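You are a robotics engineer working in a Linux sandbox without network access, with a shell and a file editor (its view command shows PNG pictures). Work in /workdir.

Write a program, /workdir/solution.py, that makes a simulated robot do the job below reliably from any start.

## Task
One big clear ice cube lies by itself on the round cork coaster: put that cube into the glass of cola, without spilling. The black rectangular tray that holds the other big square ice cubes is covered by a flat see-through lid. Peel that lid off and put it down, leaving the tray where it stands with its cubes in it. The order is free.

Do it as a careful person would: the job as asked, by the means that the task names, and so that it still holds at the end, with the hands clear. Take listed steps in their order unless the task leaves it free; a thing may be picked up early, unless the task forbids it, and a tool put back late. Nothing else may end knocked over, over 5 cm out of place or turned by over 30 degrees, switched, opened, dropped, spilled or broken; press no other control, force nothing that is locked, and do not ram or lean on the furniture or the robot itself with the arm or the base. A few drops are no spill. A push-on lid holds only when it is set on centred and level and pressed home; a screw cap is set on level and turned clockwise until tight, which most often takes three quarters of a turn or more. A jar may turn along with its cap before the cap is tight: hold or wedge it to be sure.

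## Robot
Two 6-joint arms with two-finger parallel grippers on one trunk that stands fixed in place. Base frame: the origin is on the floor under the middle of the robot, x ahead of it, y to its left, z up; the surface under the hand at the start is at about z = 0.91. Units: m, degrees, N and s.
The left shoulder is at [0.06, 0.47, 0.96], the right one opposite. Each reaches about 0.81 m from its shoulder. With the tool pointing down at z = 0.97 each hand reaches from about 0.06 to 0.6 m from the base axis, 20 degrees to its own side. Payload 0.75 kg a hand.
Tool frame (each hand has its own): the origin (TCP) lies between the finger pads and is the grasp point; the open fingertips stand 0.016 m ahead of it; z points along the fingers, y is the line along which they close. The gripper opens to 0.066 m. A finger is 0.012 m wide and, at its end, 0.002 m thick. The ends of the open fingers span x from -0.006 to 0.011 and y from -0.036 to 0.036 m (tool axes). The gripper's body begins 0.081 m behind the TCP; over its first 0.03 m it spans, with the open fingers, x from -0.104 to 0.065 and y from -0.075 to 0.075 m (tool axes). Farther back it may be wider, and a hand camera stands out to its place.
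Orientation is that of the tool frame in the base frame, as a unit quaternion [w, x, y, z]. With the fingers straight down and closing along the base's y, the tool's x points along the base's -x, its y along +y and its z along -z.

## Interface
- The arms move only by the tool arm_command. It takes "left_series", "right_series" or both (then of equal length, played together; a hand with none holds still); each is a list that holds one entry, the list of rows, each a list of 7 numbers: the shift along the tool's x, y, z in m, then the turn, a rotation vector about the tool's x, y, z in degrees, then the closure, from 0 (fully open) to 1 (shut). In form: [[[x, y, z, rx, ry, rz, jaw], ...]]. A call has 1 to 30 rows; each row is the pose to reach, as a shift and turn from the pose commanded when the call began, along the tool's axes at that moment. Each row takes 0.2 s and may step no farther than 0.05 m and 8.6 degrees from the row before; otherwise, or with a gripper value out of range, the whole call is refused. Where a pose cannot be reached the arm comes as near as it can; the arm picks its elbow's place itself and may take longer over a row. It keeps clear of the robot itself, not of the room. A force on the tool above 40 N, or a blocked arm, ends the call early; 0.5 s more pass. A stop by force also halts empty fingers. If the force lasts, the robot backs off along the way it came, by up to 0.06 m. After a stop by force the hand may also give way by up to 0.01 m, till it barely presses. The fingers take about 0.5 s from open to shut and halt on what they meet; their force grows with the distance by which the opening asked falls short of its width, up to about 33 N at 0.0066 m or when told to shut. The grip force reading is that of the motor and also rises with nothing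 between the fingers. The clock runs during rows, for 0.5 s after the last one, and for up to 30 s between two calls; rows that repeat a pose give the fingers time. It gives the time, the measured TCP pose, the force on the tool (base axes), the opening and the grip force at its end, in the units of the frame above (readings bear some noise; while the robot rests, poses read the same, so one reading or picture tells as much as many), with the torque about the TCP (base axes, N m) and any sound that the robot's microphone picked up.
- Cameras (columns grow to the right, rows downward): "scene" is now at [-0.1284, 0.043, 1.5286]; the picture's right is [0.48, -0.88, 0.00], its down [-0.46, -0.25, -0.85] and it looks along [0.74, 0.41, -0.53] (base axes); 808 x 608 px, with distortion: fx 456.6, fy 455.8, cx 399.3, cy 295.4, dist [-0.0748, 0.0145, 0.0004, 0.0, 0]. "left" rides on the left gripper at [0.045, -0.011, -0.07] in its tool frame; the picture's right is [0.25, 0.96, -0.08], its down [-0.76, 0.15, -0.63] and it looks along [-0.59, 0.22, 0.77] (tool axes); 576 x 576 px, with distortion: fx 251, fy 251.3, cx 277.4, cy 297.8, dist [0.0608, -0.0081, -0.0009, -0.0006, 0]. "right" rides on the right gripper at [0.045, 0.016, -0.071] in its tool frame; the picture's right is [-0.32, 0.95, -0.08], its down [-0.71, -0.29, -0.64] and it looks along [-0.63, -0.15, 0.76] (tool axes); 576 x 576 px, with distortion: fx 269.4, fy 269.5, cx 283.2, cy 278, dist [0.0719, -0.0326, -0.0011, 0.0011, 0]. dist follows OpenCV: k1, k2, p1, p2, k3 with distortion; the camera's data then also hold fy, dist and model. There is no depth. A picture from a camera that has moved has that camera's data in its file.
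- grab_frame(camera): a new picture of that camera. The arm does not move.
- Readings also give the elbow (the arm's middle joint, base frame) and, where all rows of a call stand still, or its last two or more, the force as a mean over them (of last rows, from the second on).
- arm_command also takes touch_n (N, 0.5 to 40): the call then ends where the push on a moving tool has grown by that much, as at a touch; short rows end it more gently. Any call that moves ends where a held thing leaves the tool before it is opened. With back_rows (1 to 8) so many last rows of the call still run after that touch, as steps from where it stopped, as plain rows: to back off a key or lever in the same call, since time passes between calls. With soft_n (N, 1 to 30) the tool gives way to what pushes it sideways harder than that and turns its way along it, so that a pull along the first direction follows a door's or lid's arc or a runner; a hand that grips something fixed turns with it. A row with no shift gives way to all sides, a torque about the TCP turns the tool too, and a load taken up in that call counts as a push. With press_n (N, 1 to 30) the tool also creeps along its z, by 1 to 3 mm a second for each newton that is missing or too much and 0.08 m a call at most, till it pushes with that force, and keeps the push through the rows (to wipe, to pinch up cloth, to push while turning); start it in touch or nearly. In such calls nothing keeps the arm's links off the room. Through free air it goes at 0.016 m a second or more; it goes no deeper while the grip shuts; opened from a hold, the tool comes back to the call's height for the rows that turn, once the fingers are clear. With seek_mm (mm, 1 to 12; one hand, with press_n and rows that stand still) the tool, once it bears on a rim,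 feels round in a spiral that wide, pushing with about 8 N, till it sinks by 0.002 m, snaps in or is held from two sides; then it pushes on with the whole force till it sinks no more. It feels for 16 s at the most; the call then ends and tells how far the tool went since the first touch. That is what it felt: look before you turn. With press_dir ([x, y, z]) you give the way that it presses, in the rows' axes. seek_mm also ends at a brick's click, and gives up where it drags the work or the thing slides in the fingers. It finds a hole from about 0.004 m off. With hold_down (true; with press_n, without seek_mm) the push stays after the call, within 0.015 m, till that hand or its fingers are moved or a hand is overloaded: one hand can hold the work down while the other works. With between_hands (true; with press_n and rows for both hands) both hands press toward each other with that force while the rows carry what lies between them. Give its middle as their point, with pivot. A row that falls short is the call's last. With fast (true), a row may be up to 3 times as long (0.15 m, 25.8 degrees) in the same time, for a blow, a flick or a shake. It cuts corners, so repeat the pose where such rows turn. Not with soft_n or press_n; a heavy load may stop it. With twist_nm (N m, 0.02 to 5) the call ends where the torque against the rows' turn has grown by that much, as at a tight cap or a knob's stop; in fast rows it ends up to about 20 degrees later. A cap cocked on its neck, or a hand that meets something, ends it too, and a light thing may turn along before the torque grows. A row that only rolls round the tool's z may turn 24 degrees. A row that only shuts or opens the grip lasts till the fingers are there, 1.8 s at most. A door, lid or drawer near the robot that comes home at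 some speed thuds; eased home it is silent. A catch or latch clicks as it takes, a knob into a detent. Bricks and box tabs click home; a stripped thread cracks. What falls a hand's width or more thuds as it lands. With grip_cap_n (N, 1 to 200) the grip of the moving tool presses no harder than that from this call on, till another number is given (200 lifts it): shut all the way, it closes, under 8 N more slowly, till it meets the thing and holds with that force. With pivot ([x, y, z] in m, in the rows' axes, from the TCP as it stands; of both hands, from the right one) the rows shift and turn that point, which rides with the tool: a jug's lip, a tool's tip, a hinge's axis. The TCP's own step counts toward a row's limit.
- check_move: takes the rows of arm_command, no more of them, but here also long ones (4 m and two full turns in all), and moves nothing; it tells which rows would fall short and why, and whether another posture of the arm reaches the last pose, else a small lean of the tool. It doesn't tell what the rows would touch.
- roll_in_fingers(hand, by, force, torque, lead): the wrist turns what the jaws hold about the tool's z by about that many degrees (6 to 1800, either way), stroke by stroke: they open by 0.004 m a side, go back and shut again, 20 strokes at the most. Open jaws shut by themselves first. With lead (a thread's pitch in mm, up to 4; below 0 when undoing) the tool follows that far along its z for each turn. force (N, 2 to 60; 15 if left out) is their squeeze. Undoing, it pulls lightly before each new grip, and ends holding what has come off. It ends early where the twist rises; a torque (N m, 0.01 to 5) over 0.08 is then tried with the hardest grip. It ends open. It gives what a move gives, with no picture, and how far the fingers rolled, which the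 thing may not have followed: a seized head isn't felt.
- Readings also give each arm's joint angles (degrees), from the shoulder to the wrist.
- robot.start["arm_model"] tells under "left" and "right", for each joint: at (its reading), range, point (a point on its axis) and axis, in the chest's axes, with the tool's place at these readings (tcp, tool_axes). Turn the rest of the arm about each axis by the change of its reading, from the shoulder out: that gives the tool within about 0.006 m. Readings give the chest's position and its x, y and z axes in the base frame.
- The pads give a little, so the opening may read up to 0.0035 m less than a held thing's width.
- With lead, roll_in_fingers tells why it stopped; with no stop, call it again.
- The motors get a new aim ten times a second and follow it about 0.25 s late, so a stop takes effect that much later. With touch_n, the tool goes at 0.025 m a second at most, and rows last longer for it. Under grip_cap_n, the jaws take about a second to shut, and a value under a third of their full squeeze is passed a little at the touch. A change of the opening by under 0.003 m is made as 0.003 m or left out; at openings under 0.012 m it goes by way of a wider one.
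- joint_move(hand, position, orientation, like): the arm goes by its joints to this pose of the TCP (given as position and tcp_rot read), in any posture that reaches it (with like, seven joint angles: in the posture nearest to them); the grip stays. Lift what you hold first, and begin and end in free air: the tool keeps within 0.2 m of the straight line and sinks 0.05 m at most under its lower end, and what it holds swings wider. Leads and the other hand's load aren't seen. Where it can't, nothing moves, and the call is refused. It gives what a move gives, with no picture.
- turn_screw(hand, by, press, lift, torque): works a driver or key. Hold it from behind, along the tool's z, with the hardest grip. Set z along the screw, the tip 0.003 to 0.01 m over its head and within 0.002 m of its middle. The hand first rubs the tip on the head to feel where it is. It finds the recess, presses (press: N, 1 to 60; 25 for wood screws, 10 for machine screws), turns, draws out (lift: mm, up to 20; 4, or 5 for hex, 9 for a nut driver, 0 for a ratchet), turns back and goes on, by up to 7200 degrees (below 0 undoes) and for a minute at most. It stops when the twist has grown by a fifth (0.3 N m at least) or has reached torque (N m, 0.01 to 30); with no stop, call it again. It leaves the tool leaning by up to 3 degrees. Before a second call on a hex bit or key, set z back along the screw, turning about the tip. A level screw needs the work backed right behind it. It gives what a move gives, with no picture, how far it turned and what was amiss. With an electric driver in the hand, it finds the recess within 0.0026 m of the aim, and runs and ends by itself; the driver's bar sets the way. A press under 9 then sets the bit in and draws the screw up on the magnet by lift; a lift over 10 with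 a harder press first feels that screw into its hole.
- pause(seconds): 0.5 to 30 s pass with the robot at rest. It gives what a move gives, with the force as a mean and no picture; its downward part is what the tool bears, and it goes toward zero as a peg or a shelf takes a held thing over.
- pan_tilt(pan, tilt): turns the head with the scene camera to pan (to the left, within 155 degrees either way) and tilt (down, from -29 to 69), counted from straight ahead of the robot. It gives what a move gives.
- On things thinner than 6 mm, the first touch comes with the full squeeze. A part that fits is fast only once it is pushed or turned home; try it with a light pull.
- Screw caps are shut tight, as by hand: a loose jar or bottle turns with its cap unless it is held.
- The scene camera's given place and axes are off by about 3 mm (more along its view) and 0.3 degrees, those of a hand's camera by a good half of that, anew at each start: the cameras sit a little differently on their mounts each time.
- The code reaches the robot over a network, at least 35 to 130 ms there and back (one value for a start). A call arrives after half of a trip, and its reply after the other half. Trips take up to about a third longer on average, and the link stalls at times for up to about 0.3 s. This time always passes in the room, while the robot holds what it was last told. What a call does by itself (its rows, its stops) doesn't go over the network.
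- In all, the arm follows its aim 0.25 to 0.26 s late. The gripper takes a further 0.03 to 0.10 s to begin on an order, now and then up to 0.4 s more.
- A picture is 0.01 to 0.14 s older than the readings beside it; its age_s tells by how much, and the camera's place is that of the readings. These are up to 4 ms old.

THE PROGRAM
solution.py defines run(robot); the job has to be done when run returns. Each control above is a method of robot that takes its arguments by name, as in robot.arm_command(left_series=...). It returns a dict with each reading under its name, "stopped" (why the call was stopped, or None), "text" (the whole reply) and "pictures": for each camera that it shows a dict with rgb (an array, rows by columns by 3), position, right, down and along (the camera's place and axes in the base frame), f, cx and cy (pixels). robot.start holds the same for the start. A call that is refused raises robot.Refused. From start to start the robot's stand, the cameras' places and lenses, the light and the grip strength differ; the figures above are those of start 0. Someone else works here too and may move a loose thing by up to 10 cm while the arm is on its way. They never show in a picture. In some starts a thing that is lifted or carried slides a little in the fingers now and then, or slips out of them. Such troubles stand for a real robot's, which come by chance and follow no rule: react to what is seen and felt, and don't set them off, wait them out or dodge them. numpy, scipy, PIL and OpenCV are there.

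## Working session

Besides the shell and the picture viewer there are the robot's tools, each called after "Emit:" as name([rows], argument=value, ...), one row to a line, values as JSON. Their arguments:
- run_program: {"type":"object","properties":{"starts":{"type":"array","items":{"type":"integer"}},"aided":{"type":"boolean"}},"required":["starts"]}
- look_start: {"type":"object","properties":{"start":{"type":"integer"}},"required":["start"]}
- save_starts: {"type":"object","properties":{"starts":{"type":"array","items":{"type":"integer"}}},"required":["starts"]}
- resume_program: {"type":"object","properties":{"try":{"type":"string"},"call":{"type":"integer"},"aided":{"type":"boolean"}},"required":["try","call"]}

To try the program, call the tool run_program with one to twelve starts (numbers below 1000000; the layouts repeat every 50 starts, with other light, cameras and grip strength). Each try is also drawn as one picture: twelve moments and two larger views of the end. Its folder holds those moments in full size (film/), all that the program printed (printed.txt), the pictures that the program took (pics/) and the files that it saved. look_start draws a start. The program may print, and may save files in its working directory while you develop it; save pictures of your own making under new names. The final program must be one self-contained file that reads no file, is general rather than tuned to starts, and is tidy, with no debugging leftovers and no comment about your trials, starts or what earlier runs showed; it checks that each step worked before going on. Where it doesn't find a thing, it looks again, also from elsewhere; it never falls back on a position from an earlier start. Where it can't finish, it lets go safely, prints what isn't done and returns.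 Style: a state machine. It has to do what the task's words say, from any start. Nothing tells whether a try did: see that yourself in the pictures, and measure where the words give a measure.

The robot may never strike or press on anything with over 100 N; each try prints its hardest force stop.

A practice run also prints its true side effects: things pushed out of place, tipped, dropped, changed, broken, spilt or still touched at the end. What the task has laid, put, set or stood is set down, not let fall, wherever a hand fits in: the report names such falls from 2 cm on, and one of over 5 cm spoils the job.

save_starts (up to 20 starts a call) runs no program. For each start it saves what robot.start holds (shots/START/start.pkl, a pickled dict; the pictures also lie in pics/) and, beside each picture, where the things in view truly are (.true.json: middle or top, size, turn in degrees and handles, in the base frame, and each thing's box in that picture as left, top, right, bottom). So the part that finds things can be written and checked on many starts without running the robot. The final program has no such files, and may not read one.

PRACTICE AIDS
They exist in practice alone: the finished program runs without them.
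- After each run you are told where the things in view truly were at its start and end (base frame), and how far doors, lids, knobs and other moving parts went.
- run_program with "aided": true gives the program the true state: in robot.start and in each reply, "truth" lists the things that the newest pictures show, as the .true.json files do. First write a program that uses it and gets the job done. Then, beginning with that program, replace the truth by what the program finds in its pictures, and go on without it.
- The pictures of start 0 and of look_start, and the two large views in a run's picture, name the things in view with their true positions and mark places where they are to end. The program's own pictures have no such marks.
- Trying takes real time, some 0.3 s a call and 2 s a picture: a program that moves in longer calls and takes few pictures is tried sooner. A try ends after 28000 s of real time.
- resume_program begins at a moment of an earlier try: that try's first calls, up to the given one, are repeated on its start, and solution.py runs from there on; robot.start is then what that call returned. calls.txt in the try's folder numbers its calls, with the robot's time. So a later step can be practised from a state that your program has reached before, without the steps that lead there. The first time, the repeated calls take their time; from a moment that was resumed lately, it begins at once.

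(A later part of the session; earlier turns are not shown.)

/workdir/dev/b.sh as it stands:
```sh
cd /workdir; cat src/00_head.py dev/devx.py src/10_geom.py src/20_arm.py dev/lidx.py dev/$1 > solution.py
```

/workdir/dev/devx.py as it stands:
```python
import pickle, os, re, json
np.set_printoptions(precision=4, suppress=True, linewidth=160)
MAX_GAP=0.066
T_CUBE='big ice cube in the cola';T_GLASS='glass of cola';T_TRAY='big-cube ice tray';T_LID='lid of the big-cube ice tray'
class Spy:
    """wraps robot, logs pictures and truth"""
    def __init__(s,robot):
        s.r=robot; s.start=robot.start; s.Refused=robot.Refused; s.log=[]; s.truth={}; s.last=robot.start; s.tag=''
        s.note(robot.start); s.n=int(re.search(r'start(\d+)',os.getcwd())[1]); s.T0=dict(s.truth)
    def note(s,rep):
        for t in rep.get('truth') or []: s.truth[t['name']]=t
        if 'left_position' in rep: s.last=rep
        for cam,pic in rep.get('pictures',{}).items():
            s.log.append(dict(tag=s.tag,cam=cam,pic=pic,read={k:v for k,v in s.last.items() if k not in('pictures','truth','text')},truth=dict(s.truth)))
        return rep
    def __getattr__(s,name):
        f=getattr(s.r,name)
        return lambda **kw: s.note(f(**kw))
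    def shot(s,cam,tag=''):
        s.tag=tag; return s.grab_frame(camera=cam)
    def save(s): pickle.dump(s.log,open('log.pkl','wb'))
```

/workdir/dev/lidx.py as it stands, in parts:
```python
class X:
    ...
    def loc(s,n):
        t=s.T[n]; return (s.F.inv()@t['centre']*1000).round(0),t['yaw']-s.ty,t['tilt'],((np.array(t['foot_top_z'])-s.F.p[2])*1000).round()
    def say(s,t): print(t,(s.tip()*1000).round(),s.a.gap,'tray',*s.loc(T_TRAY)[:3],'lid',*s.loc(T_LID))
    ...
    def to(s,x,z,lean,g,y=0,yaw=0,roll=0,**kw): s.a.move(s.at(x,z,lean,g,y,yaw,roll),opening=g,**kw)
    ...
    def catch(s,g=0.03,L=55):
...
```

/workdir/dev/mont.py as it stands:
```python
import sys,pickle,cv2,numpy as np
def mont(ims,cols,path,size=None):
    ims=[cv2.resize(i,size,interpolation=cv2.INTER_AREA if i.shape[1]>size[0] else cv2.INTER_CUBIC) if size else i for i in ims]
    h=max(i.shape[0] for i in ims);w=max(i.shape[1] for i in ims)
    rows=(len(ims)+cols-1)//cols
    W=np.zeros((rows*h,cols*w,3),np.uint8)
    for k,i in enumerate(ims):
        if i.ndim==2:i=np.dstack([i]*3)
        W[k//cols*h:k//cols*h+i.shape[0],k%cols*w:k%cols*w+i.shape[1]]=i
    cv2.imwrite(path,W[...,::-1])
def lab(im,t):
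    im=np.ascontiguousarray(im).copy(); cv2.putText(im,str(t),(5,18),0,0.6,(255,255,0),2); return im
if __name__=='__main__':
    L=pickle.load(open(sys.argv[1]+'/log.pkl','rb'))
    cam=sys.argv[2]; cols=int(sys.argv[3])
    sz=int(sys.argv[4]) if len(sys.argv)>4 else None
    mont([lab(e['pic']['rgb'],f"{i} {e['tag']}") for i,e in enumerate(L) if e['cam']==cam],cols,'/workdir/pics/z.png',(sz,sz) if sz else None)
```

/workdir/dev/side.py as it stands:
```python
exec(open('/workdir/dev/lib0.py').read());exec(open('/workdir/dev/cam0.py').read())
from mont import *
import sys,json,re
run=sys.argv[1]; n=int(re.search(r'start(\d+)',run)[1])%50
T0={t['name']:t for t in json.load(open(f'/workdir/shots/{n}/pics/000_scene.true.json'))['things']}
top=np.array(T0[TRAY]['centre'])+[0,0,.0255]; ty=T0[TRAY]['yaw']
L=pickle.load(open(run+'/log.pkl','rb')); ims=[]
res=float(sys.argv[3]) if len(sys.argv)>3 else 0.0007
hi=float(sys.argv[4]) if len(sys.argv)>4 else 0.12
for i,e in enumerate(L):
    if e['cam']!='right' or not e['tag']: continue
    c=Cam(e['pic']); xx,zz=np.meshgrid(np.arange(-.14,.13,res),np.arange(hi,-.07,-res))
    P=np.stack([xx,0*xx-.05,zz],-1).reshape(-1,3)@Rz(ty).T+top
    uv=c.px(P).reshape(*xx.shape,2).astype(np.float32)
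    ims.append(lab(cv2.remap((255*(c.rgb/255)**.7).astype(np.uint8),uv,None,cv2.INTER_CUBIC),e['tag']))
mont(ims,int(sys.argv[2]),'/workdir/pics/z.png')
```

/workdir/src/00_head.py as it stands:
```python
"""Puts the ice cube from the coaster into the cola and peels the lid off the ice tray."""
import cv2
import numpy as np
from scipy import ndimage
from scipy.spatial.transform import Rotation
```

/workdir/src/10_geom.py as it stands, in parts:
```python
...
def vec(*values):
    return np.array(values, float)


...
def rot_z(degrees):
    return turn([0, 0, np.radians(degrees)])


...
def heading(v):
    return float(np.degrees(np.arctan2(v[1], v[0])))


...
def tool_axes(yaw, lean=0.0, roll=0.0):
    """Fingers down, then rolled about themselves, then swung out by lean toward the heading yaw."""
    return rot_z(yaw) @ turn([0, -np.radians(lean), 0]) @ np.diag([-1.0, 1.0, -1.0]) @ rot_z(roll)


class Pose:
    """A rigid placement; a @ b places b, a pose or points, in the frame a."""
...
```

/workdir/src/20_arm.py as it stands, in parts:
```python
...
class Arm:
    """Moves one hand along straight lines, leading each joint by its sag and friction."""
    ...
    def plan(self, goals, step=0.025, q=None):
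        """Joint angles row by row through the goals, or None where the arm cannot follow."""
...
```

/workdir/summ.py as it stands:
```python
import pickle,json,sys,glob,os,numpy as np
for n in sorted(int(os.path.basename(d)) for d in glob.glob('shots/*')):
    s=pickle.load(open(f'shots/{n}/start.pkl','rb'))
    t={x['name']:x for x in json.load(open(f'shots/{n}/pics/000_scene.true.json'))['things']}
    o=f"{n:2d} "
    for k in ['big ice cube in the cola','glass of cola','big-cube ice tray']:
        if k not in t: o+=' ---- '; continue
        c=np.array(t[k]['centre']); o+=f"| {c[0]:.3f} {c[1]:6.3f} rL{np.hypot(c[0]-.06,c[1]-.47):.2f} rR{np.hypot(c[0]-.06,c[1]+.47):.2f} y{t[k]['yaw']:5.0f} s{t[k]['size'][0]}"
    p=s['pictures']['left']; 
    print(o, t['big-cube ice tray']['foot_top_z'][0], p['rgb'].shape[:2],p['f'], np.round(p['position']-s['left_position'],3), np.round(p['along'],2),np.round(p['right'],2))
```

```bash
cd /workdir && python3 summ.py | head -60; cat runs/013_start5/printed.txt; cat dev/lib0.py | head -40; cat shots/5/pics/000_scene.true.json | head -80
```

```text
 0 | 0.426  0.105 rL0.52 rR0.68 y  -68 s0.041| 0.463  0.526 rL0.41 rR1.07 y  -66 s0.087| 0.514  0.311 rL0.48 rR0.90 y    7 s0.166 0.91 (576, 576) 251.0 [-0.044 -0.011  0.07 ] [ 0.59  0.22 -0.78] [-0.25  0.96  0.09]
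 1 | 0.433  0.095 rL0.53 rR0.68 y  -89 s0.041| 0.446  0.540 rL0.39 rR1.08 y  -75 s0.087| 0.530  0.319 rL0.49 rR0.92 y    6 s0.166 0.905 (576, 576) 310.9 [-0.054 -0.011  0.073] [ 0.52  0.17 -0.84] [-0.21  0.98  0.06]
 2 | 0.468 -0.108 rL0.71 rR0.55 y  -96 s0.041| 0.510  0.310 rL0.48 rR0.90 y  -91 s0.087| 0.573  0.093 rL0.64 rR0.76 y    0 s0.166 0.906 (576, 576) 311.7 [-0.048 -0.019  0.076] [ 0.52  0.2  -0.83] [-0.23  0.97  0.09]
 3 | 0.493 -0.018 rL0.65 rR0.63 y  -84 s0.041| 0.607  0.398 rL0.55 rR1.03 y -101 s0.087| 0.632  0.153 rL0.65 rR0.85 y   -7 s0.166 0.915 (576, 576) 296.7 [-0.05  -0.012  0.07 ] [ 0.56  0.17 -0.81] [-0.22  0.97  0.05]
 4 | 0.392  0.182 rL0.44 rR0.73 y  -90 s0.041| 0.458  0.618 rL0.42 rR1.16 y  -82 s0.087| 0.508  0.388 rL0.46 rR0.97 y    3 s0.166 0.901 (576, 576) 304.5 [-0.048 -0.018  0.07 ] [ 0.62  0.16 -0.77] [-0.18  0.98  0.06]
 5 | 0.394 -0.071 rL0.64 rR0.52 y  -92 s0.041| 0.429  0.327 rL0.40 rR0.88 y  -77 s0.087| 0.497  0.130 rL0.55 rR0.74 y    2 s0.166 0.903 (576, 576) 320.3 [-0.048 -0.011  0.07 ] [ 0.58  0.17 -0.8 ] [-0.24  0.97  0.03]
 6 | 0.458  0.067 rL0.57 rR0.67 y -116 s0.041| 0.574  0.495 rL0.51 rR1.09 y -104 s0.087| 0.606  0.257 rL0.59 rR0.91 y   -7 s0.166 0.916 (576, 576) 274.6 [-0.046 -0.013  0.074] [ 0.55  0.08 -0.83] [-0.15  0.99 -0.  ]
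 7 | 0.436 -0.084 rL0.67 rR0.54 y  -81 s0.041| 0.453  0.307 rL0.43 rR0.87 y  -92 s0.087| 0.524  0.119 rL0.58 rR0.75 y    6 s0.166 0.911 (576, 576) 294.0 [-0.048 -0.008  0.071] [ 0.56  0.13 -0.82] [-0.32  0.94 -0.07]
 8 | 0.402 -0.102 rL0.67 rR0.50 y  -95 s0.041| 0.458  0.304 rL0.43 rR0.87 y  -77 s0.087| 0.512  0.092 rL0.59 rR0.72 y    1 s0.166 0.909 (576, 576) 279.9 [-0.051 -0.018  0.075] [ 0.56  0.16 -0.82] [-0.25  0.97  0.03]
 9 | 0.399 -0.020 rL0.60 rR0.56 y  -76 s0.041| 0.471  0.366 rL0.42 rR0.93 y  -79 s0.087| 0.504  0.173 rL0.53 rR0.78 y    2 s0.166 0.907 (576, 576) 251.6 [-0.052 -0.01   0.075] [ 0.52  0.17 -0.84] [-0.22  0.97  0.05]
10 | 0.443 -0.098 rL0.69 rR0.53 y -105 s0.041| 0.535  0.320 rL0.50 rR0.92 y  -80 s0.087| 0.570  0.106 rL0.63 rR0.77 y   -4 s0.166 0.918 (576, 576) 285.0 [-0.047 -0.015  0.073] [ 0.53  0.1  -0.84] [-0.22  0.97 -0.02]
11 | 0.483  0.053 rL0.59 rR0.67 y  -82 s0.041| 0.592  0.454 rL0.53 rR1.07 y  -92 s0.087| 0.622  0.245 rL0.61 rR0.91 y   -6 s0.166 0.916 (576, 576) 286.7 [-0.043 -0.017  0.072] [ 0.61  0.17 -0.78] [-0.2   0.98  0.05]
12 | 0.495  0.106 rL0.57 rR0.72 y  -69 s0.041| 0.541  0.520 rL0.48 rR1.10 y  -71 s0.087| 0.592  0.327 rL0.55 rR0.96 y    5 s0.166 0.915 (576, 576) 245.5 [-0.043 -0.014  0.07 ] [ 0.62  0.19 -0.76] [-0.33  0.94 -0.04]
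13 | 0.493 -0.039 rL0.67 rR0.61 y  -91 s0.041| 0.604  0.369 rL0.55 rR1.00 y -100 s0.087| 0.618  0.153 rL0.64 rR0.84 y   -4 s0.166 0.903 (576, 576) 269.5 [-0.045 -0.008  0.071] [ 0.63  0.16 -0.76] [-0.17  0.98  0.06]
14 | 0.448  0.052 rL0.57 rR0.65 y  -80 s0.041| 0.528  0.460 rL0.47 rR1.04 y  -82 s0.087| 0.574  0.231 rL0.57 rR0.87 y   -4 s0.166 0.901 (576, 576) 275.9 [-0.054 -0.011  0.075] [ 0.55  0.19 -0.81] [-0.33  0.94 -0.01]
15 | 0.406 -0.165 rL0.72 rR0.46 y  -85 s0.041| 0.510  0.280 rL0.49 rR0.87 y  -78 s0.087| 0.543  0.033 rL0.65 rR0.70 y   -5 s0.166 0.901 (576, 576) 307.0 [-0.046 -0.019  0.073] [ 0.56  0.14 -0.82] [-0.21  0.98  0.03]
16 | 0.509  0.412 rL0.45 rR0.99 y  -33 s0.041| 0.281  0.795 rL0.39 rR1.28 y  -49 s0.087| 0.467  0.649 rL0.44 rR1.19 y   38 s0.166 0.917 (576, 576) 273.1 [-0.046 -0.014  0.072] [ 0.56  0.08 -0.82] [-0.18  0.98 -0.02]
17 | 0.404 -0.110 rL0.67 rR0.50 y  -92 s0.041| 0.514  0.306 rL0.48 rR0.90 y -104 s0.087| 0.543  0.066 rL0.63 rR0.72 y   -6 s0.166 0.909 (576, 576) 278.8 [-0.05  -0.016  0.076] [ 0.54  0.22 -0.81] [-0.28  0.96  0.08]
18 | 0.395 -0.053 rL0.62 rR0.53 y -100 s0.041| 0.477  0.362 rL0.43 rR0.93 y -109 s0.087| 0.533  0.145 rL0.57 rR0.78 y   -2 s0.166 0.915 (576, 576) 264.0 [-0.049 -0.016  0.074] [ 0.59  0.22 -0.77] [-0.35  0.94 -0.  ]
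19 | 0.538 -0.059 rL0.71 rR0.63 y  -88 s0.041| 0.543  0.367 rL0.49 rR0.97 y  -87 s0.087| 0.632  0.146 rL0.66 rR0.84 y    6 s0.166 0.912 (576, 576) 289.8 [-0.052 -0.019  0.075] [ 0.52  0.08 -0.85] [-0.26  0.96 -0.07]
20 | 0.451 -0.127 rL0.71 rR0.52 y  -98 s0.041| 0.487  0.317 rL0.45 rR0.90 y  -70 s0.087| 0.552  0.095 rL0.62 rR0.75 y    5 s0.166 0.91 (576, 576) 297.0 [-0.045 -0.018  0.07 ] [ 0.55  0.09 -0.83] [-0.24  0.97 -0.06]
21 | 0.411 -0.084 rL0.66 rR0.52 y -104 s0.041| 0.485  0.320 rL0.45 rR0.90 y  -75 s0.087| 0.515  0.118 rL0.58 rR0.74 y    1 s0.166 0.916 (576, 576) 235.0 [-0.049 -0.009  0.071] [ 0.61  0.2  -0.76] [-0.35  0.94 -0.03]
22 | 0.434 -0.146 rL0.72 rR0.49 y -105 s0.041| 0.527  0.277 rL0.51 rR0.88 y -105 s0.087| 0.549  0.058 rL0.64 rR0.72 y   -1 s0.166 0.909 (576, 576) 249.1 [-0.047 -0.015  0.071] [ 0.56  0.19 -0.81] [-0.31  0.95  0.01]
23 | 0.411 -0.034 rL0.61 rR0.56 y  -97 s0.041| 0.444  0.373 rL0.40 rR0.93 y  -84 s0.087| 0.516  0.159 rL0.55 rR0.78 y    3 s0.166 0.902 (576, 576) 253.9 [-0.042 -0.013  0.07 ] [ 0.61  0.16 -0.78] [-0.28  0.96 -0.03]
24 | 0.406 -0.158 rL0.72 rR0.47 y -108 s0.041| 0.472  0.261 rL0.46 rR0.84 y  -75 s0.087| 0.527  0.037 rL0.64 rR0.69 y   -4 s0.166 0.902 (576, 576) 266.5 [-0.046 -0.018  0.076] [ 0.61  0.22 -0.76] [-0.31  0.95  0.03]
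25 | 0.381  0.125 rL0.47 rR0.68 y  -76 s0.041| 0.419  0.517 rL0.36 rR1.05 y -105 s0.087| 0.489  0.319 rL0.45 rR0.90 y    2 s0.166 0.907 (576, 576) 276.1 [-0.046 -0.015  0.07 ] [ 0.55  0.13 -0.83] [-0.19  0.98  0.03]
26 | 0.413 -0.106 rL0.68 rR0.51 y  -85 s0.041| 0.524  0.316 rL0.49 rR0.91 y -106 s0.087| 0.539  0.099 rL0.61 rR0.74 y   -2 s0.166 0.916 (576, 576) 271.4 [-0.054 -0.014  0.073] [ 0.59  0.13 -0.8 ] [-0.26  0.96 -0.04]
27 | 0.517 -0.067 rL0.71 rR0.61 y  -97 s0.041| 0.529  0.354 rL0.48 rR0.95 y  -70 s0.087| 0.617  0.142 rL0.65 rR0.83 y    7 s0.166 0.905 (576, 576) 270.6 [-0.05  -0.007  0.076] [ 0.56  0.22 -0.8 ] [-0.36  0.93  0.  ]
28 | 0.383 -0.115 rL0.67 rR0.48 y  -75 s0.041| 0.466  0.312 rL0.44 rR0.88 y  -85 s0.087| 0.515  0.088 rL0.59 rR0.72 y   -2 s0.166 0.901 (576, 576) 273.1 [-0.052 -0.008  0.073] [ 0.59  0.16 -0.79] [-0.21  0.98  0.04]
29 | 0.406  0.118 rL0.49 rR0.68 y -112 s0.041| 0.482  0.551 rL0.43 rR1.10 y  -80 s0.087| 0.531  0.318 rL0.49 rR0.92 y   -2 s0.166 0.92 (576, 576) 294.8 [-0.052 -0.017  0.074] [ 0.56  0.13 -0.82] [-0.26  0.97 -0.03]
30 | 0.424 -0.016 rL0.61 rR0.58 y  -88 s0.041| 0.452  0.392 rL0.40 rR0.95 y  -97 s0.087| 0.532  0.188 rL0.55 rR0.81 y    5 s0.166 0.904 (576, 576) 273.8 [-0.051 -0.009  0.073] [ 0.58  0.2  -0.79] [-0.33  0.94 -0.01]
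31 | 0.422 -0.115 rL0.69 rR0.51 y  -95 s0.041| 0.542  0.330 rL0.50 rR0.93 y  -80 s0.087| 0.560  0.082 rL0.63 rR0.74 y   -6 s0.166 0.903 (576, 576) 311.6 [-0.051 -0.014  0.073] [ 0.58  0.17 -0.79] [-0.34  0.94 -0.05]
32 | 0.443  0.114 rL0.52 rR0.70 y  -97 s0.041| 0.553  0.510 rL0.49 rR1.10 y -105 s0.087| 0.580  0.295 rL0.55 rR0.92 y   -6 s0.166 0.912 (576, 576) 256.8 [-0.046 -0.018  0.073] [ 0.49  0.2  -0.85] [-0.28  0.96  0.07]
33 | 0.431 -0.112 rL0.69 rR0.52 y -103 s0.041| 0.488  0.309 rL0.46 rR0.89 y  -87 s0.087| 0.549  0.095 rL0.62 rR0.75 y    2 s0.166 0.909 (576, 576) 304.6 [-0.052 -0.016  0.075] [ 0.63  0.14 -0.77] [-0.22  0.98  0.  ]
34 | 0.452  0.140 rL0.51 rR0.73 y  -97 s0.041| 0.479  0.560 rL0.43 rR1.11 y  -65 s0.087| 0.556  0.339 rL0.51 rR0.95 y    5 s0.166 0.904 (576, 576) 284.7 [-0.044 -0.011  0.07 ] [ 0.49  0.17 -0.85] [-0.35  0.94 -0.02]
35 | 0.398 -0.118 rL0.68 rR0.49 y  -90 s0.041| 0.446  0.332 rL0.41 rR0.89 y  -94 s0.087| 0.506  0.097 rL0.58 rR0.72 y    3 s0.166 0.918 (576, 576) 245.3 [-0.053 -0.011  0.074] [ 0.62  0.17 -0.77] [-0.2   0.98  0.06]
36 | 0.381 -0.130 rL0.68 rR0.47 y -108 s0.041| 0.464  0.284 rL0.44 rR0.86 y  -85 s0.087| 0.505  0.082 rL0.59 rR0.71 y    1 s0.166 0.919 (576, 576) 275.7 [-0.046 -0.011  0.073] [ 0.61  0.15 -0.78] [-0.2   0.98  0.04]
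37 | 0.422 -0.084 rL0.66 rR0.53 y  -78 s0.041| 0.449  0.354 rL0.41 rR0.91 y  -86 s0.087| 0.515  0.124 rL0.57 rR0.75 y    4 s0.166 0.919 (576, 576) 264.2 [-0.045 -0.015  0.075] [ 0.55  0.1  -0.83] [-0.2   0.98 -0.02]
caught off [-0.004  0.    -0.001] [-85.  -1.  10.] 0.0299 tray [  5.   1. -25.] -1.0 0 lid [5. 1. 7.] -1.0 0 [-4. 18.]
in [-67.  -1.   8.] 0.0299 tray [  5.   1. -25.] -1.0 0 lid [ 6.  1. 10.] -1.0 0 [-4. 25.]
shut [-65.   0.  13.] 0.0022 tray [  2.   2. -25.] -1.0 0 lid [ 5.  2. 14.] -1.0 0 [-4. 31.]
arc35 [-57.  -0.  29.] 0.0018 tray [  2.   2. -24.] -1.0 1 lid [ 5.  2. 21.] -1.0 1 [-4. 46.]
arc50 [-49.   0.  40.] 0.0018 tray [  2.   3. -25.] -2.0 0 lid [ 6.  3. 27.] -2.0 2 [-5. 59.]
arc65 [-37.   2.  48.] 0.0018 tray [  2.   3. -25.] -2.0 0 lid [ 6.  3. 31.] -2.0 1 [-5. 67.]
arc80 [-22.   2.  52.] 0.0018 tray [  2.   3. -25.] -2.0 0 lid [ 6.  3. 33.] -2.0 2 [-6. 73.]
arc90 [-14.   2.  53.] 0.0018 tray [  2.   3. -25.] -2.0 0 lid [ 6.  3. 34.] -2.0 2 [-6. 75.]
up [-13.   1.  56.] 0.0018 tray [  2.   3. -25.] -2.0 0 lid [12.  3. 31.] -2.0 9 [-14.  77.]
up [-13.   2.  59.] 0.0018 tray [  2.   3. -25.] -2.0 0 lid [14.  3. 31.] -2.0 13 [-17.  79.]
up [-13.   1.  62.] 0.0018 tray [  2.   3. -25.] -2.0 0 lid [14.  3. 31.] -2.0 14 [-18.  83.]
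up [-13.   1.  64.] 0.0018 tray [  2.   3. -25.] -3.0 0 lid [14.  3. 31.] -2.0 16 [-20.  85.]
up [-13.   1.  67.] 0.0018 tray [  2.   4. -25.] -4.0 0 lid [14.  3. 31.] -2.0 19 [-23.  87.]
up [-14.   1.  69.] 0.0018 tray [  1.   4. -25.] -4.0 0 lid [14.  3. 32.] -2.0 20 [-24.  89.]
up [-14.   1.  70.] 0.0018 tray [  1.   5. -25.] -5.0 0 lid [14.  2. 32.] -2.0 22 [-25.  91.]
up [-13.   1.  74.] 0.0018 tray [  0.   6. -24.] -6.0 0 lid [15.  2. 33.] -2.0 24 [-27.  93.]
up [-13.   1.  75.] 0.0018 tray [  0.   6. -24.] -6.0 1 lid [14.  3. 33.] -3.0 24 [-27.  95.]
up [-13.   1.  77.] 0.0018 tray [  0.   6. -24.] -6.0 1 lid [15.  2. 35.] -3.0 25 [-26.  97.]
up [-13.   0.  81.] 0.0018 tray [ -1.   6. -24.] -7.0 0 lid [16.  1. 36.] -3.0 30 [-28. 101.]
up [-13.  -0.  83.] 0.0018 tray [ -1.   6. -24.] -7.0 1 lid [17.  1. 37.] -3.0 31 [-27. 103.]
up [-12.  -0.  87.] 0.0018 tray [ -1.   6. -24.] -7.0 1 lid [19.  0. 39.] -3.0 35 [-27. 107.]
up [-13.  -1.  89.] 0.0018 tray [ -1.   6. -24.] -7.0 1 lid [21.  0. 40.] -2.0 38 [-27. 109.]
up [-13.  -1.  92.] 0.0018 tray [ -4.   7. -24.] -8.0 1 lid [20.  0. 42.] -3.0 40 [-27. 111.]
up [-13.  -1.  96.] 0.0018 tray [ -8.   8. -24.] -9.0 1 lid [18. -1. 43.] -3.0 42 [-27. 115.]
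up [-14.  -1.  97.] 0.0018 tray [ -8.   8. -24.] -8.0 1 lid [19.  0. 44.] -2.0 44 [-27. 117.]
up [-13.  -1. 100.] 0.0018 tray [-12.  10. -24.] -9.0 1 lid [17.  0. 45.] -2.0 47 [-27. 119.]
up [-14.  -1. 103.] 0.0018 tray [-15.  11. -24.] -9.0 0 lid [16.  0. 47.] -2.0 49 [-27. 123.]
up [-14.  -1. 104.] 0.0018 tray [-15.  12. -24.] -9.0 1 lid [18.  0. 48.] -1.0 52 [-27. 123.]
up [-14.  -1. 107.] 0.0018 tray [-16.  12. -23.] -10.0 1 lid [19.  0. 50.] -1.0 54 [-25. 127.]
up [-13.  -1. 111.] 0.0018 tray [-17.  12. -22.] -10.0 2 lid [20.  0. 53.] 0.0 57 [-23. 131.]
up [-13.  -2. 114.] 0.0018 tray [-18.  11. -21.] -10.0 2 lid [19. -1. 55.] -1.0 58 [-21. 133.]
import numpy as np, cv2, pickle, time, os
from scipy.spatial.transform import Rotation as Rot
np.set_printoptions(precision=4, suppress=True, linewidth=160)
def q2R(q): return Rot.from_quat([q[1],q[2],q[3],q[0]]).as_matrix()
def R2q(R):
    x,y,z,w=Rot.from_matrix(R).as_quat(); return [float(w),float(x),float(y),float(z)]
def rv(v): return Rot.from_rotvec(np.radians(v)).as_matrix()
def Rz(a): return rv([0,0,a])
def Ry(a): return rv([0,a,0])
def Rx(a): return rv([a,0,0])
DOWN=np.diag([-1.,1,-1])
def tool(yaw,lean=0,roll=0): return Rz(yaw)@Ry(-lean)@DOWN@Rz(roll)
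class Arm:
    def __init__(s,robot,hand='left'):
        s.r=robot; s.h=hand; s.last=robot.start; s.jaw=0.; s.log=[]; s.truth={}
        s.jaw=1-min(1,s.gap/0.066)
        s.take(robot.start)
    def take(s,rep):
        if s.h+'_position' in rep: s.last=rep
        for t in rep.get('truth',None) or []: s.truth[t['name']]=t
        return rep
    @property
    def p(s): return np.array(s.last[s.h+'_position'])
    @property
    def R(s): return q2R(s.last[s.h+'_tcp_rot'])
    @property
    def F(s): return np.array(s.last[s.h+'_ft_force'])
    @property
    def gap(s): return s.last[s.h+'_finger_gap']
    @property
    def q(s): return np.array(s.last[s.h+'_joint angles'])
    def say(s,tag=''):
        print(tag,'t',s.last['time'],'p',s.p,'z',s.R[:,2].round(3),'F',s.F,'gap',s.gap,s.last[s.h+'_gripper_force'],'q',s.q,'STOP' if s.last['stopped'] else '',s.last['stopped'] or '')
    def rel(s,d=(0,0,0),w=(0,0,0),jaw=None,step=0.04,hold=0,**kw):
        R=s.R; d=R.T@np.array(d,float); w=R.T@np.array(w,float)
        if jaw is not None: s.jaw=jaw
        n=int(max(1,np.ceil(np.linalg.norm(d)/step),np.ceil(np.linalg.norm(w)/8)))
        rows=[[*(d*i/n),*(w*i/n),s.jaw] for i in range(1,n+1)]
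        rows+=[rows[-1]]*hold
        rows=[[float(x) for x in r] for r in rows]
{"time_s": 0.0, "things": [{"name": "big ice cube in the cola", "centre": [0.394, -0.071, 0.929], "size": [0.041, 0.041, 0.041], "yaw": -92.0, "tilt": 0, "foot_top_z": [0.908, 0.949], "box": [561, 328, 588, 359]}, {"name": "glass of cola", "centre": [0.429, 0.327, 0.949], "size": [0.087, 0.087, 0.092], "yaw": -77.0, "tilt": 0, "foot_top_z": [0.903, 0.995], "box": [372, 240, 413, 297]}, {"name": "big-cube ice tray", "centre": [0.497, 0.13, 0.928], "size": [0.166, 0.112, 0.051], "yaw": 2.0, "tilt": 0, "foot_top_z": [0.903, 0.954], "box": [454, 293, 507, 320]}, {"name": "lid of the big-cube ice tray", "centre": [0.497, 0.13, 0.953], "size": [0.17, 0.116, 0.006], "yaw": 2.0, "tilt": 0, "foot_top_z": [0.95, 0.956], "box": [453, 243, 523, 307]}, {"name": "lid of the spare ice tray", "centre": [0.604, -0.387, 0.953], "size": [0.17, 0.116, 0.006], "yaw": -84.0, "tilt": 0, "foot_top_z": [0.95, 0.956], "box": [692, 282, 792, 340]}, {"name": "spare ice tray", "centre": [0.604, -0.387, 0.928], "size": [0.166, 0.112, 0.051], "yaw": -84.0, "tilt": 0, "foot_top_z": [0.903, 0.954], "box": [685, 289, 784, 352]}, {"name": "coaster", "centre": [0.394, -0.071, 0.906], "size": [0.098, 0.098, 0.006], "yaw": -92.0, "tilt": 0, "foot_top_z": [0.903, 0.908], "box": [545, 330, 597, 373]}]}
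```

View /workdir/start0/pics/000_scene.png

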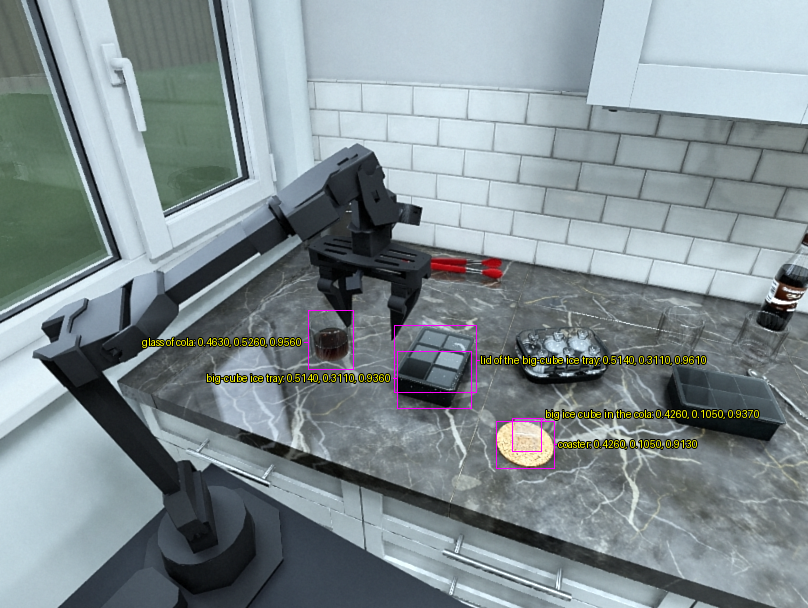

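```bash
cd /workdir/dev && python3 side.py ../runs/013_start5 4 0.0007 0.15
```

```text
(no output)
```

View /workdir/pics/z.png

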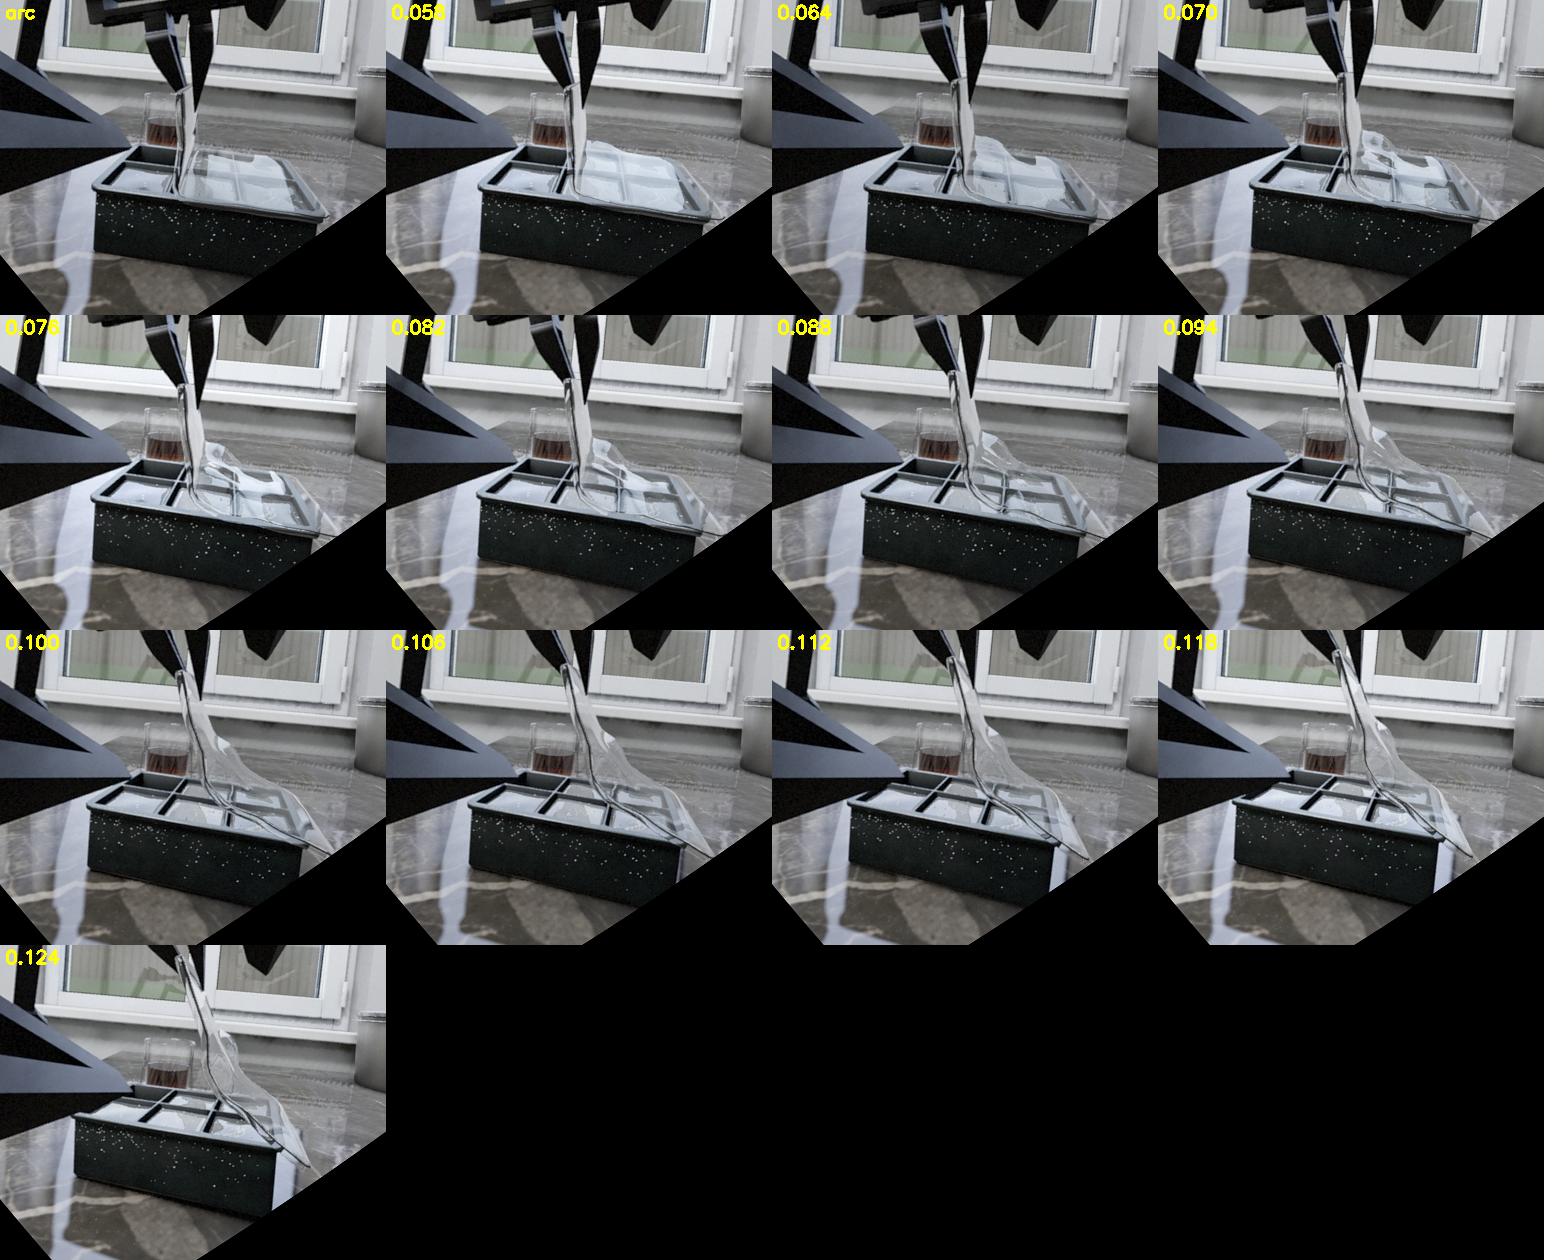

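```bash
cd /workdir/dev && cat > base.py <<'EOF'
import sys,pickle,json
for f in ('00_head','10_geom','20_arm'): exec(open(f'/workdir/src/{f}.py').read())
np.set_printoptions(precision=4, suppress=True, linewidth=170)
MAX_GAP=0.066
T_CUBE='big ice cube in the cola';T_GLASS='glass of cola';T_TRAY='big-cube ice tray';T_LID='lid of the big-cube ice tray'
def shot(n):
    st=pickle.load(open(f'/workdir/shots/{n}/start.pkl','rb')); T={}
    for c in('left','right','scene'):
        for t in json.load(open(f'/workdir/shots/{n}/pics/000_{c}.true.json'))['things']: T[t['name']]=t
    return st,T
class Fake:
    def __init__(s,st): s.start=st
EOF
cat > t6.py <<'EOF'
exec(open('base.py').read())
for n in range(38):
    st,T=shot(n); a=Arm(Fake(st),'left'); t=T[T_TRAY]; F=Pose(np.array(t['centre'])+[0,0,.0255],rot_z(t['yaw']))
    def at(x,z,lean,g=0):
        R=tool_axes(0,lean,90); return F@Pose(vec(x,0,z)-R@[0,-g/2,.016],R)
    p=a.plan([at(-.14,.08,55),at(-.08,-.015,55)])
    out=[]
    for x,z in((-.013,.055),(0.005,.06),(0.02,0.1)):
        m=None
        for lean in range(55,-21,-5):
            if p is None or a.plan([at(x,z,lean)],q=p[-1]) is None: break
            m=lean
        out.append(m)
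    print(n,round(np.linalg.norm((F.p-a.chain.shoulder)[:2]),2),round(heading(F.p-a.chain.shoulder)-t['yaw']),out,None if p is None else np.degrees(p[-1]).round())
print(np.degrees(a.chain.limits).T); print(a.chain.points,a.chain.axes)
EOF
python3 t6.py
```

```text
0 0.48 -26 [-15, -10, 0] [ 44.  -3. 133. -80.  40.  22.]
1 0.49 -24 [-15, -10, 0] [ 40.  -1. 132. -84.  36.  23.]
2 0.64 -36 [30, 35, 40] [ 56.  27.  90. -66.  48.   6.]
3 0.65 -22 [30, 35, 45] [ 42.  21.  98. -69.  30.  -2.]
4 0.46 -13 [-20, -20, -10] [  26.  -12.  145. -100.   24.   29.]
5 0.55 -40 [0, 5, 20] [ 63.  17. 107. -69.  52.  19.]
6 0.59 -14 [10, 15, 25] [ 32.   8. 118. -84.  20.   8.]
7 0.58 -43 [15, 20, 30] [ 61.  22.  96. -65.  56.  14.]
8 0.59 -41 [15, 20, 30] [ 63.  22.  97. -66.  54.  13.]
9 0.53 -36 [-5, 0, 10] [ 59.  11. 115. -72.  48.  20.]
10 0.63 -32 [25, 30, 40] [ 54.  21.  97. -68.  43.   5.]
11 0.61 -16 [15, 20, 30] [ 33.  11. 113. -80.  22.   5.]
12 0.55 -20 [0, 10, 15] [ 31.   4. 123. -83.  29.  14.]
13 0.64 -26 [25, 30, 40] [ 45.  22.  99. -72.  34.   4.]
14 0.57 -21 [5, 10, 20] [ 41.   9. 120. -86.  29.  18.]
15 0.65 -37 [35, 40, 45] [ 61.  30.  85. -65.  49.   5.]
16 0.44 -14 [-20, -15, -10] [ -6. -16. 145. -88.  26.  18.]
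17 0.63 -34 [25, 30, 40] [ 59.  24.  94. -67.  45.   6.]
18 0.57 -32 [10, 15, 25] [ 56.  14. 109. -71.  44.  13.]
19 0.66 -36 [35, 40, 50] [ 48.  29.  85. -64.  48.   2.]
20 0.62 -42 [25, 30, 40] [ 59.  27.  88. -64.  56.   9.]
21 0.58 -39 [10, 15, 25] [ 61.  18. 102. -67.  52.  13.]
22 0.64 -39 [None, None, None] None
23 0.55 -37 [0, 5, 15] [ 58.  15. 110. -71.  49.  19.]
24 0.64 -39 [30, 35, 45] [ 63.  29.  87. -65.  51.   7.]
25 0.45 -21 [-20, -20, -10] [ 43.  -9. 141. -86.  35.  24.]
26 0.61 -36 [20, 25, 35] [ 58.  21.  98. -67.  48.   9.]
27 0.65 -37 [30, 35, 45] [ 50.  29.  86. -65.  50.   5.]
28 0.59 -38 [15, 20, 30] [ 62.  22. 100. -69.  50.  14.]
29 0.49 -16 [-10, -5, 5] [ 34.  -7. 135. -88.  26.  17.]
30 0.55 -36 [0, 5, 15] [ 55.  14. 112. -72.  48.  18.]
31 0.63 -32 [25, 30, 40] [ 56.  24.  96. -69.  42.   7.]
32 0.55 -13 [0, 5, 15] [ 29.   2. 127. -93.  19.  17.]
33 0.62 -39 [25, 30, 40] [ 59.  25.  92. -65.  52.   9.]
34 0.51 -20 [-10, -5, 5] [ 33.  -0. 131. -89.  30.  23.]
35 0.58 -43 [15, 20, 30] [ 64.  21.  96. -65.  57.  12.]
36 0.59 -42 [20, 25, 35] [ 64.  22.  95. -64.  56.  11.]
37 0.57 -41 [10, 15, 25] [ 61.  19. 100. -66.  55.  13.]
[[-175. -104.    2. -175. -105. -175.]
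 [ 175.   70.  178.  175.  126.  175.]]
[[0.0599 0.47   0.9118]
 [0.0599 0.47   0.9599]
 [0.1263 0.393  1.2484]
 [0.2397 0.2616 1.3476]
 [0.2964 0.1959 1.3973]
 [0.2957 0.1968 1.2926]] [[ 0.      0.     -1.    ]
 [ 0.7571  0.6533  0.    ]
 [ 0.7571  0.6533  0.    ]
 [-0.5671  0.6572 -0.4964]
 [ 0.7571  0.6533  0.0001]
 [ 0.0073 -0.0086  0.9999]]
```

```bash
cd /workdir/dev && cat > e12.py <<'EOF'
def run(robot):
    s=X(robot); a=s.a
    def lean_for(x,z,want):
        for l in range(want,60,2):
            if a.plan([s.at(x,z,l,0)]) is not None and a.plan([s.at(x,z,l-2,0)]) is not None: return l
        return 60
    try:
        s.catch()
        s.to(-.067,.010,55,.03,step=.003); s.say('in')
        s.to(-.066,.016,55,0,rest=4); s.say('shut')
        h=vec(-.013,0)
        for th,r in [(35,.055),(50,.055),(65,.055),(80,.054),(90,.054),(100,.054)]+[(100,r) for r in np.arange(.056,.08,.002)]:
            t=np.radians(th); x,z=h[0]-r*np.cos(t),h[1]+r*np.sin(t); l=lean_for(x,z,max(15,90-th))
            s.to(x,z,l,0,step=.004 if r<.0555 else .001); s.say(f'arc{th} {r:.3f} L{l}')
            if s.loc(T_LID)[2]-s.loc(T_TRAY)[2]>6: break
        z0=z;l0=l;x0=x
        for k in np.arange(1,9)/8:
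            s.to(x0+(-.04-x0)*k,z0+(.10-z0)*k,l0+(80-l0)*k,0,step=.004); s.say(f'out{k:.2f}')
    finally: s.r.save()
EOF
sh b.sh e12.py
```

```text
(no output)
```

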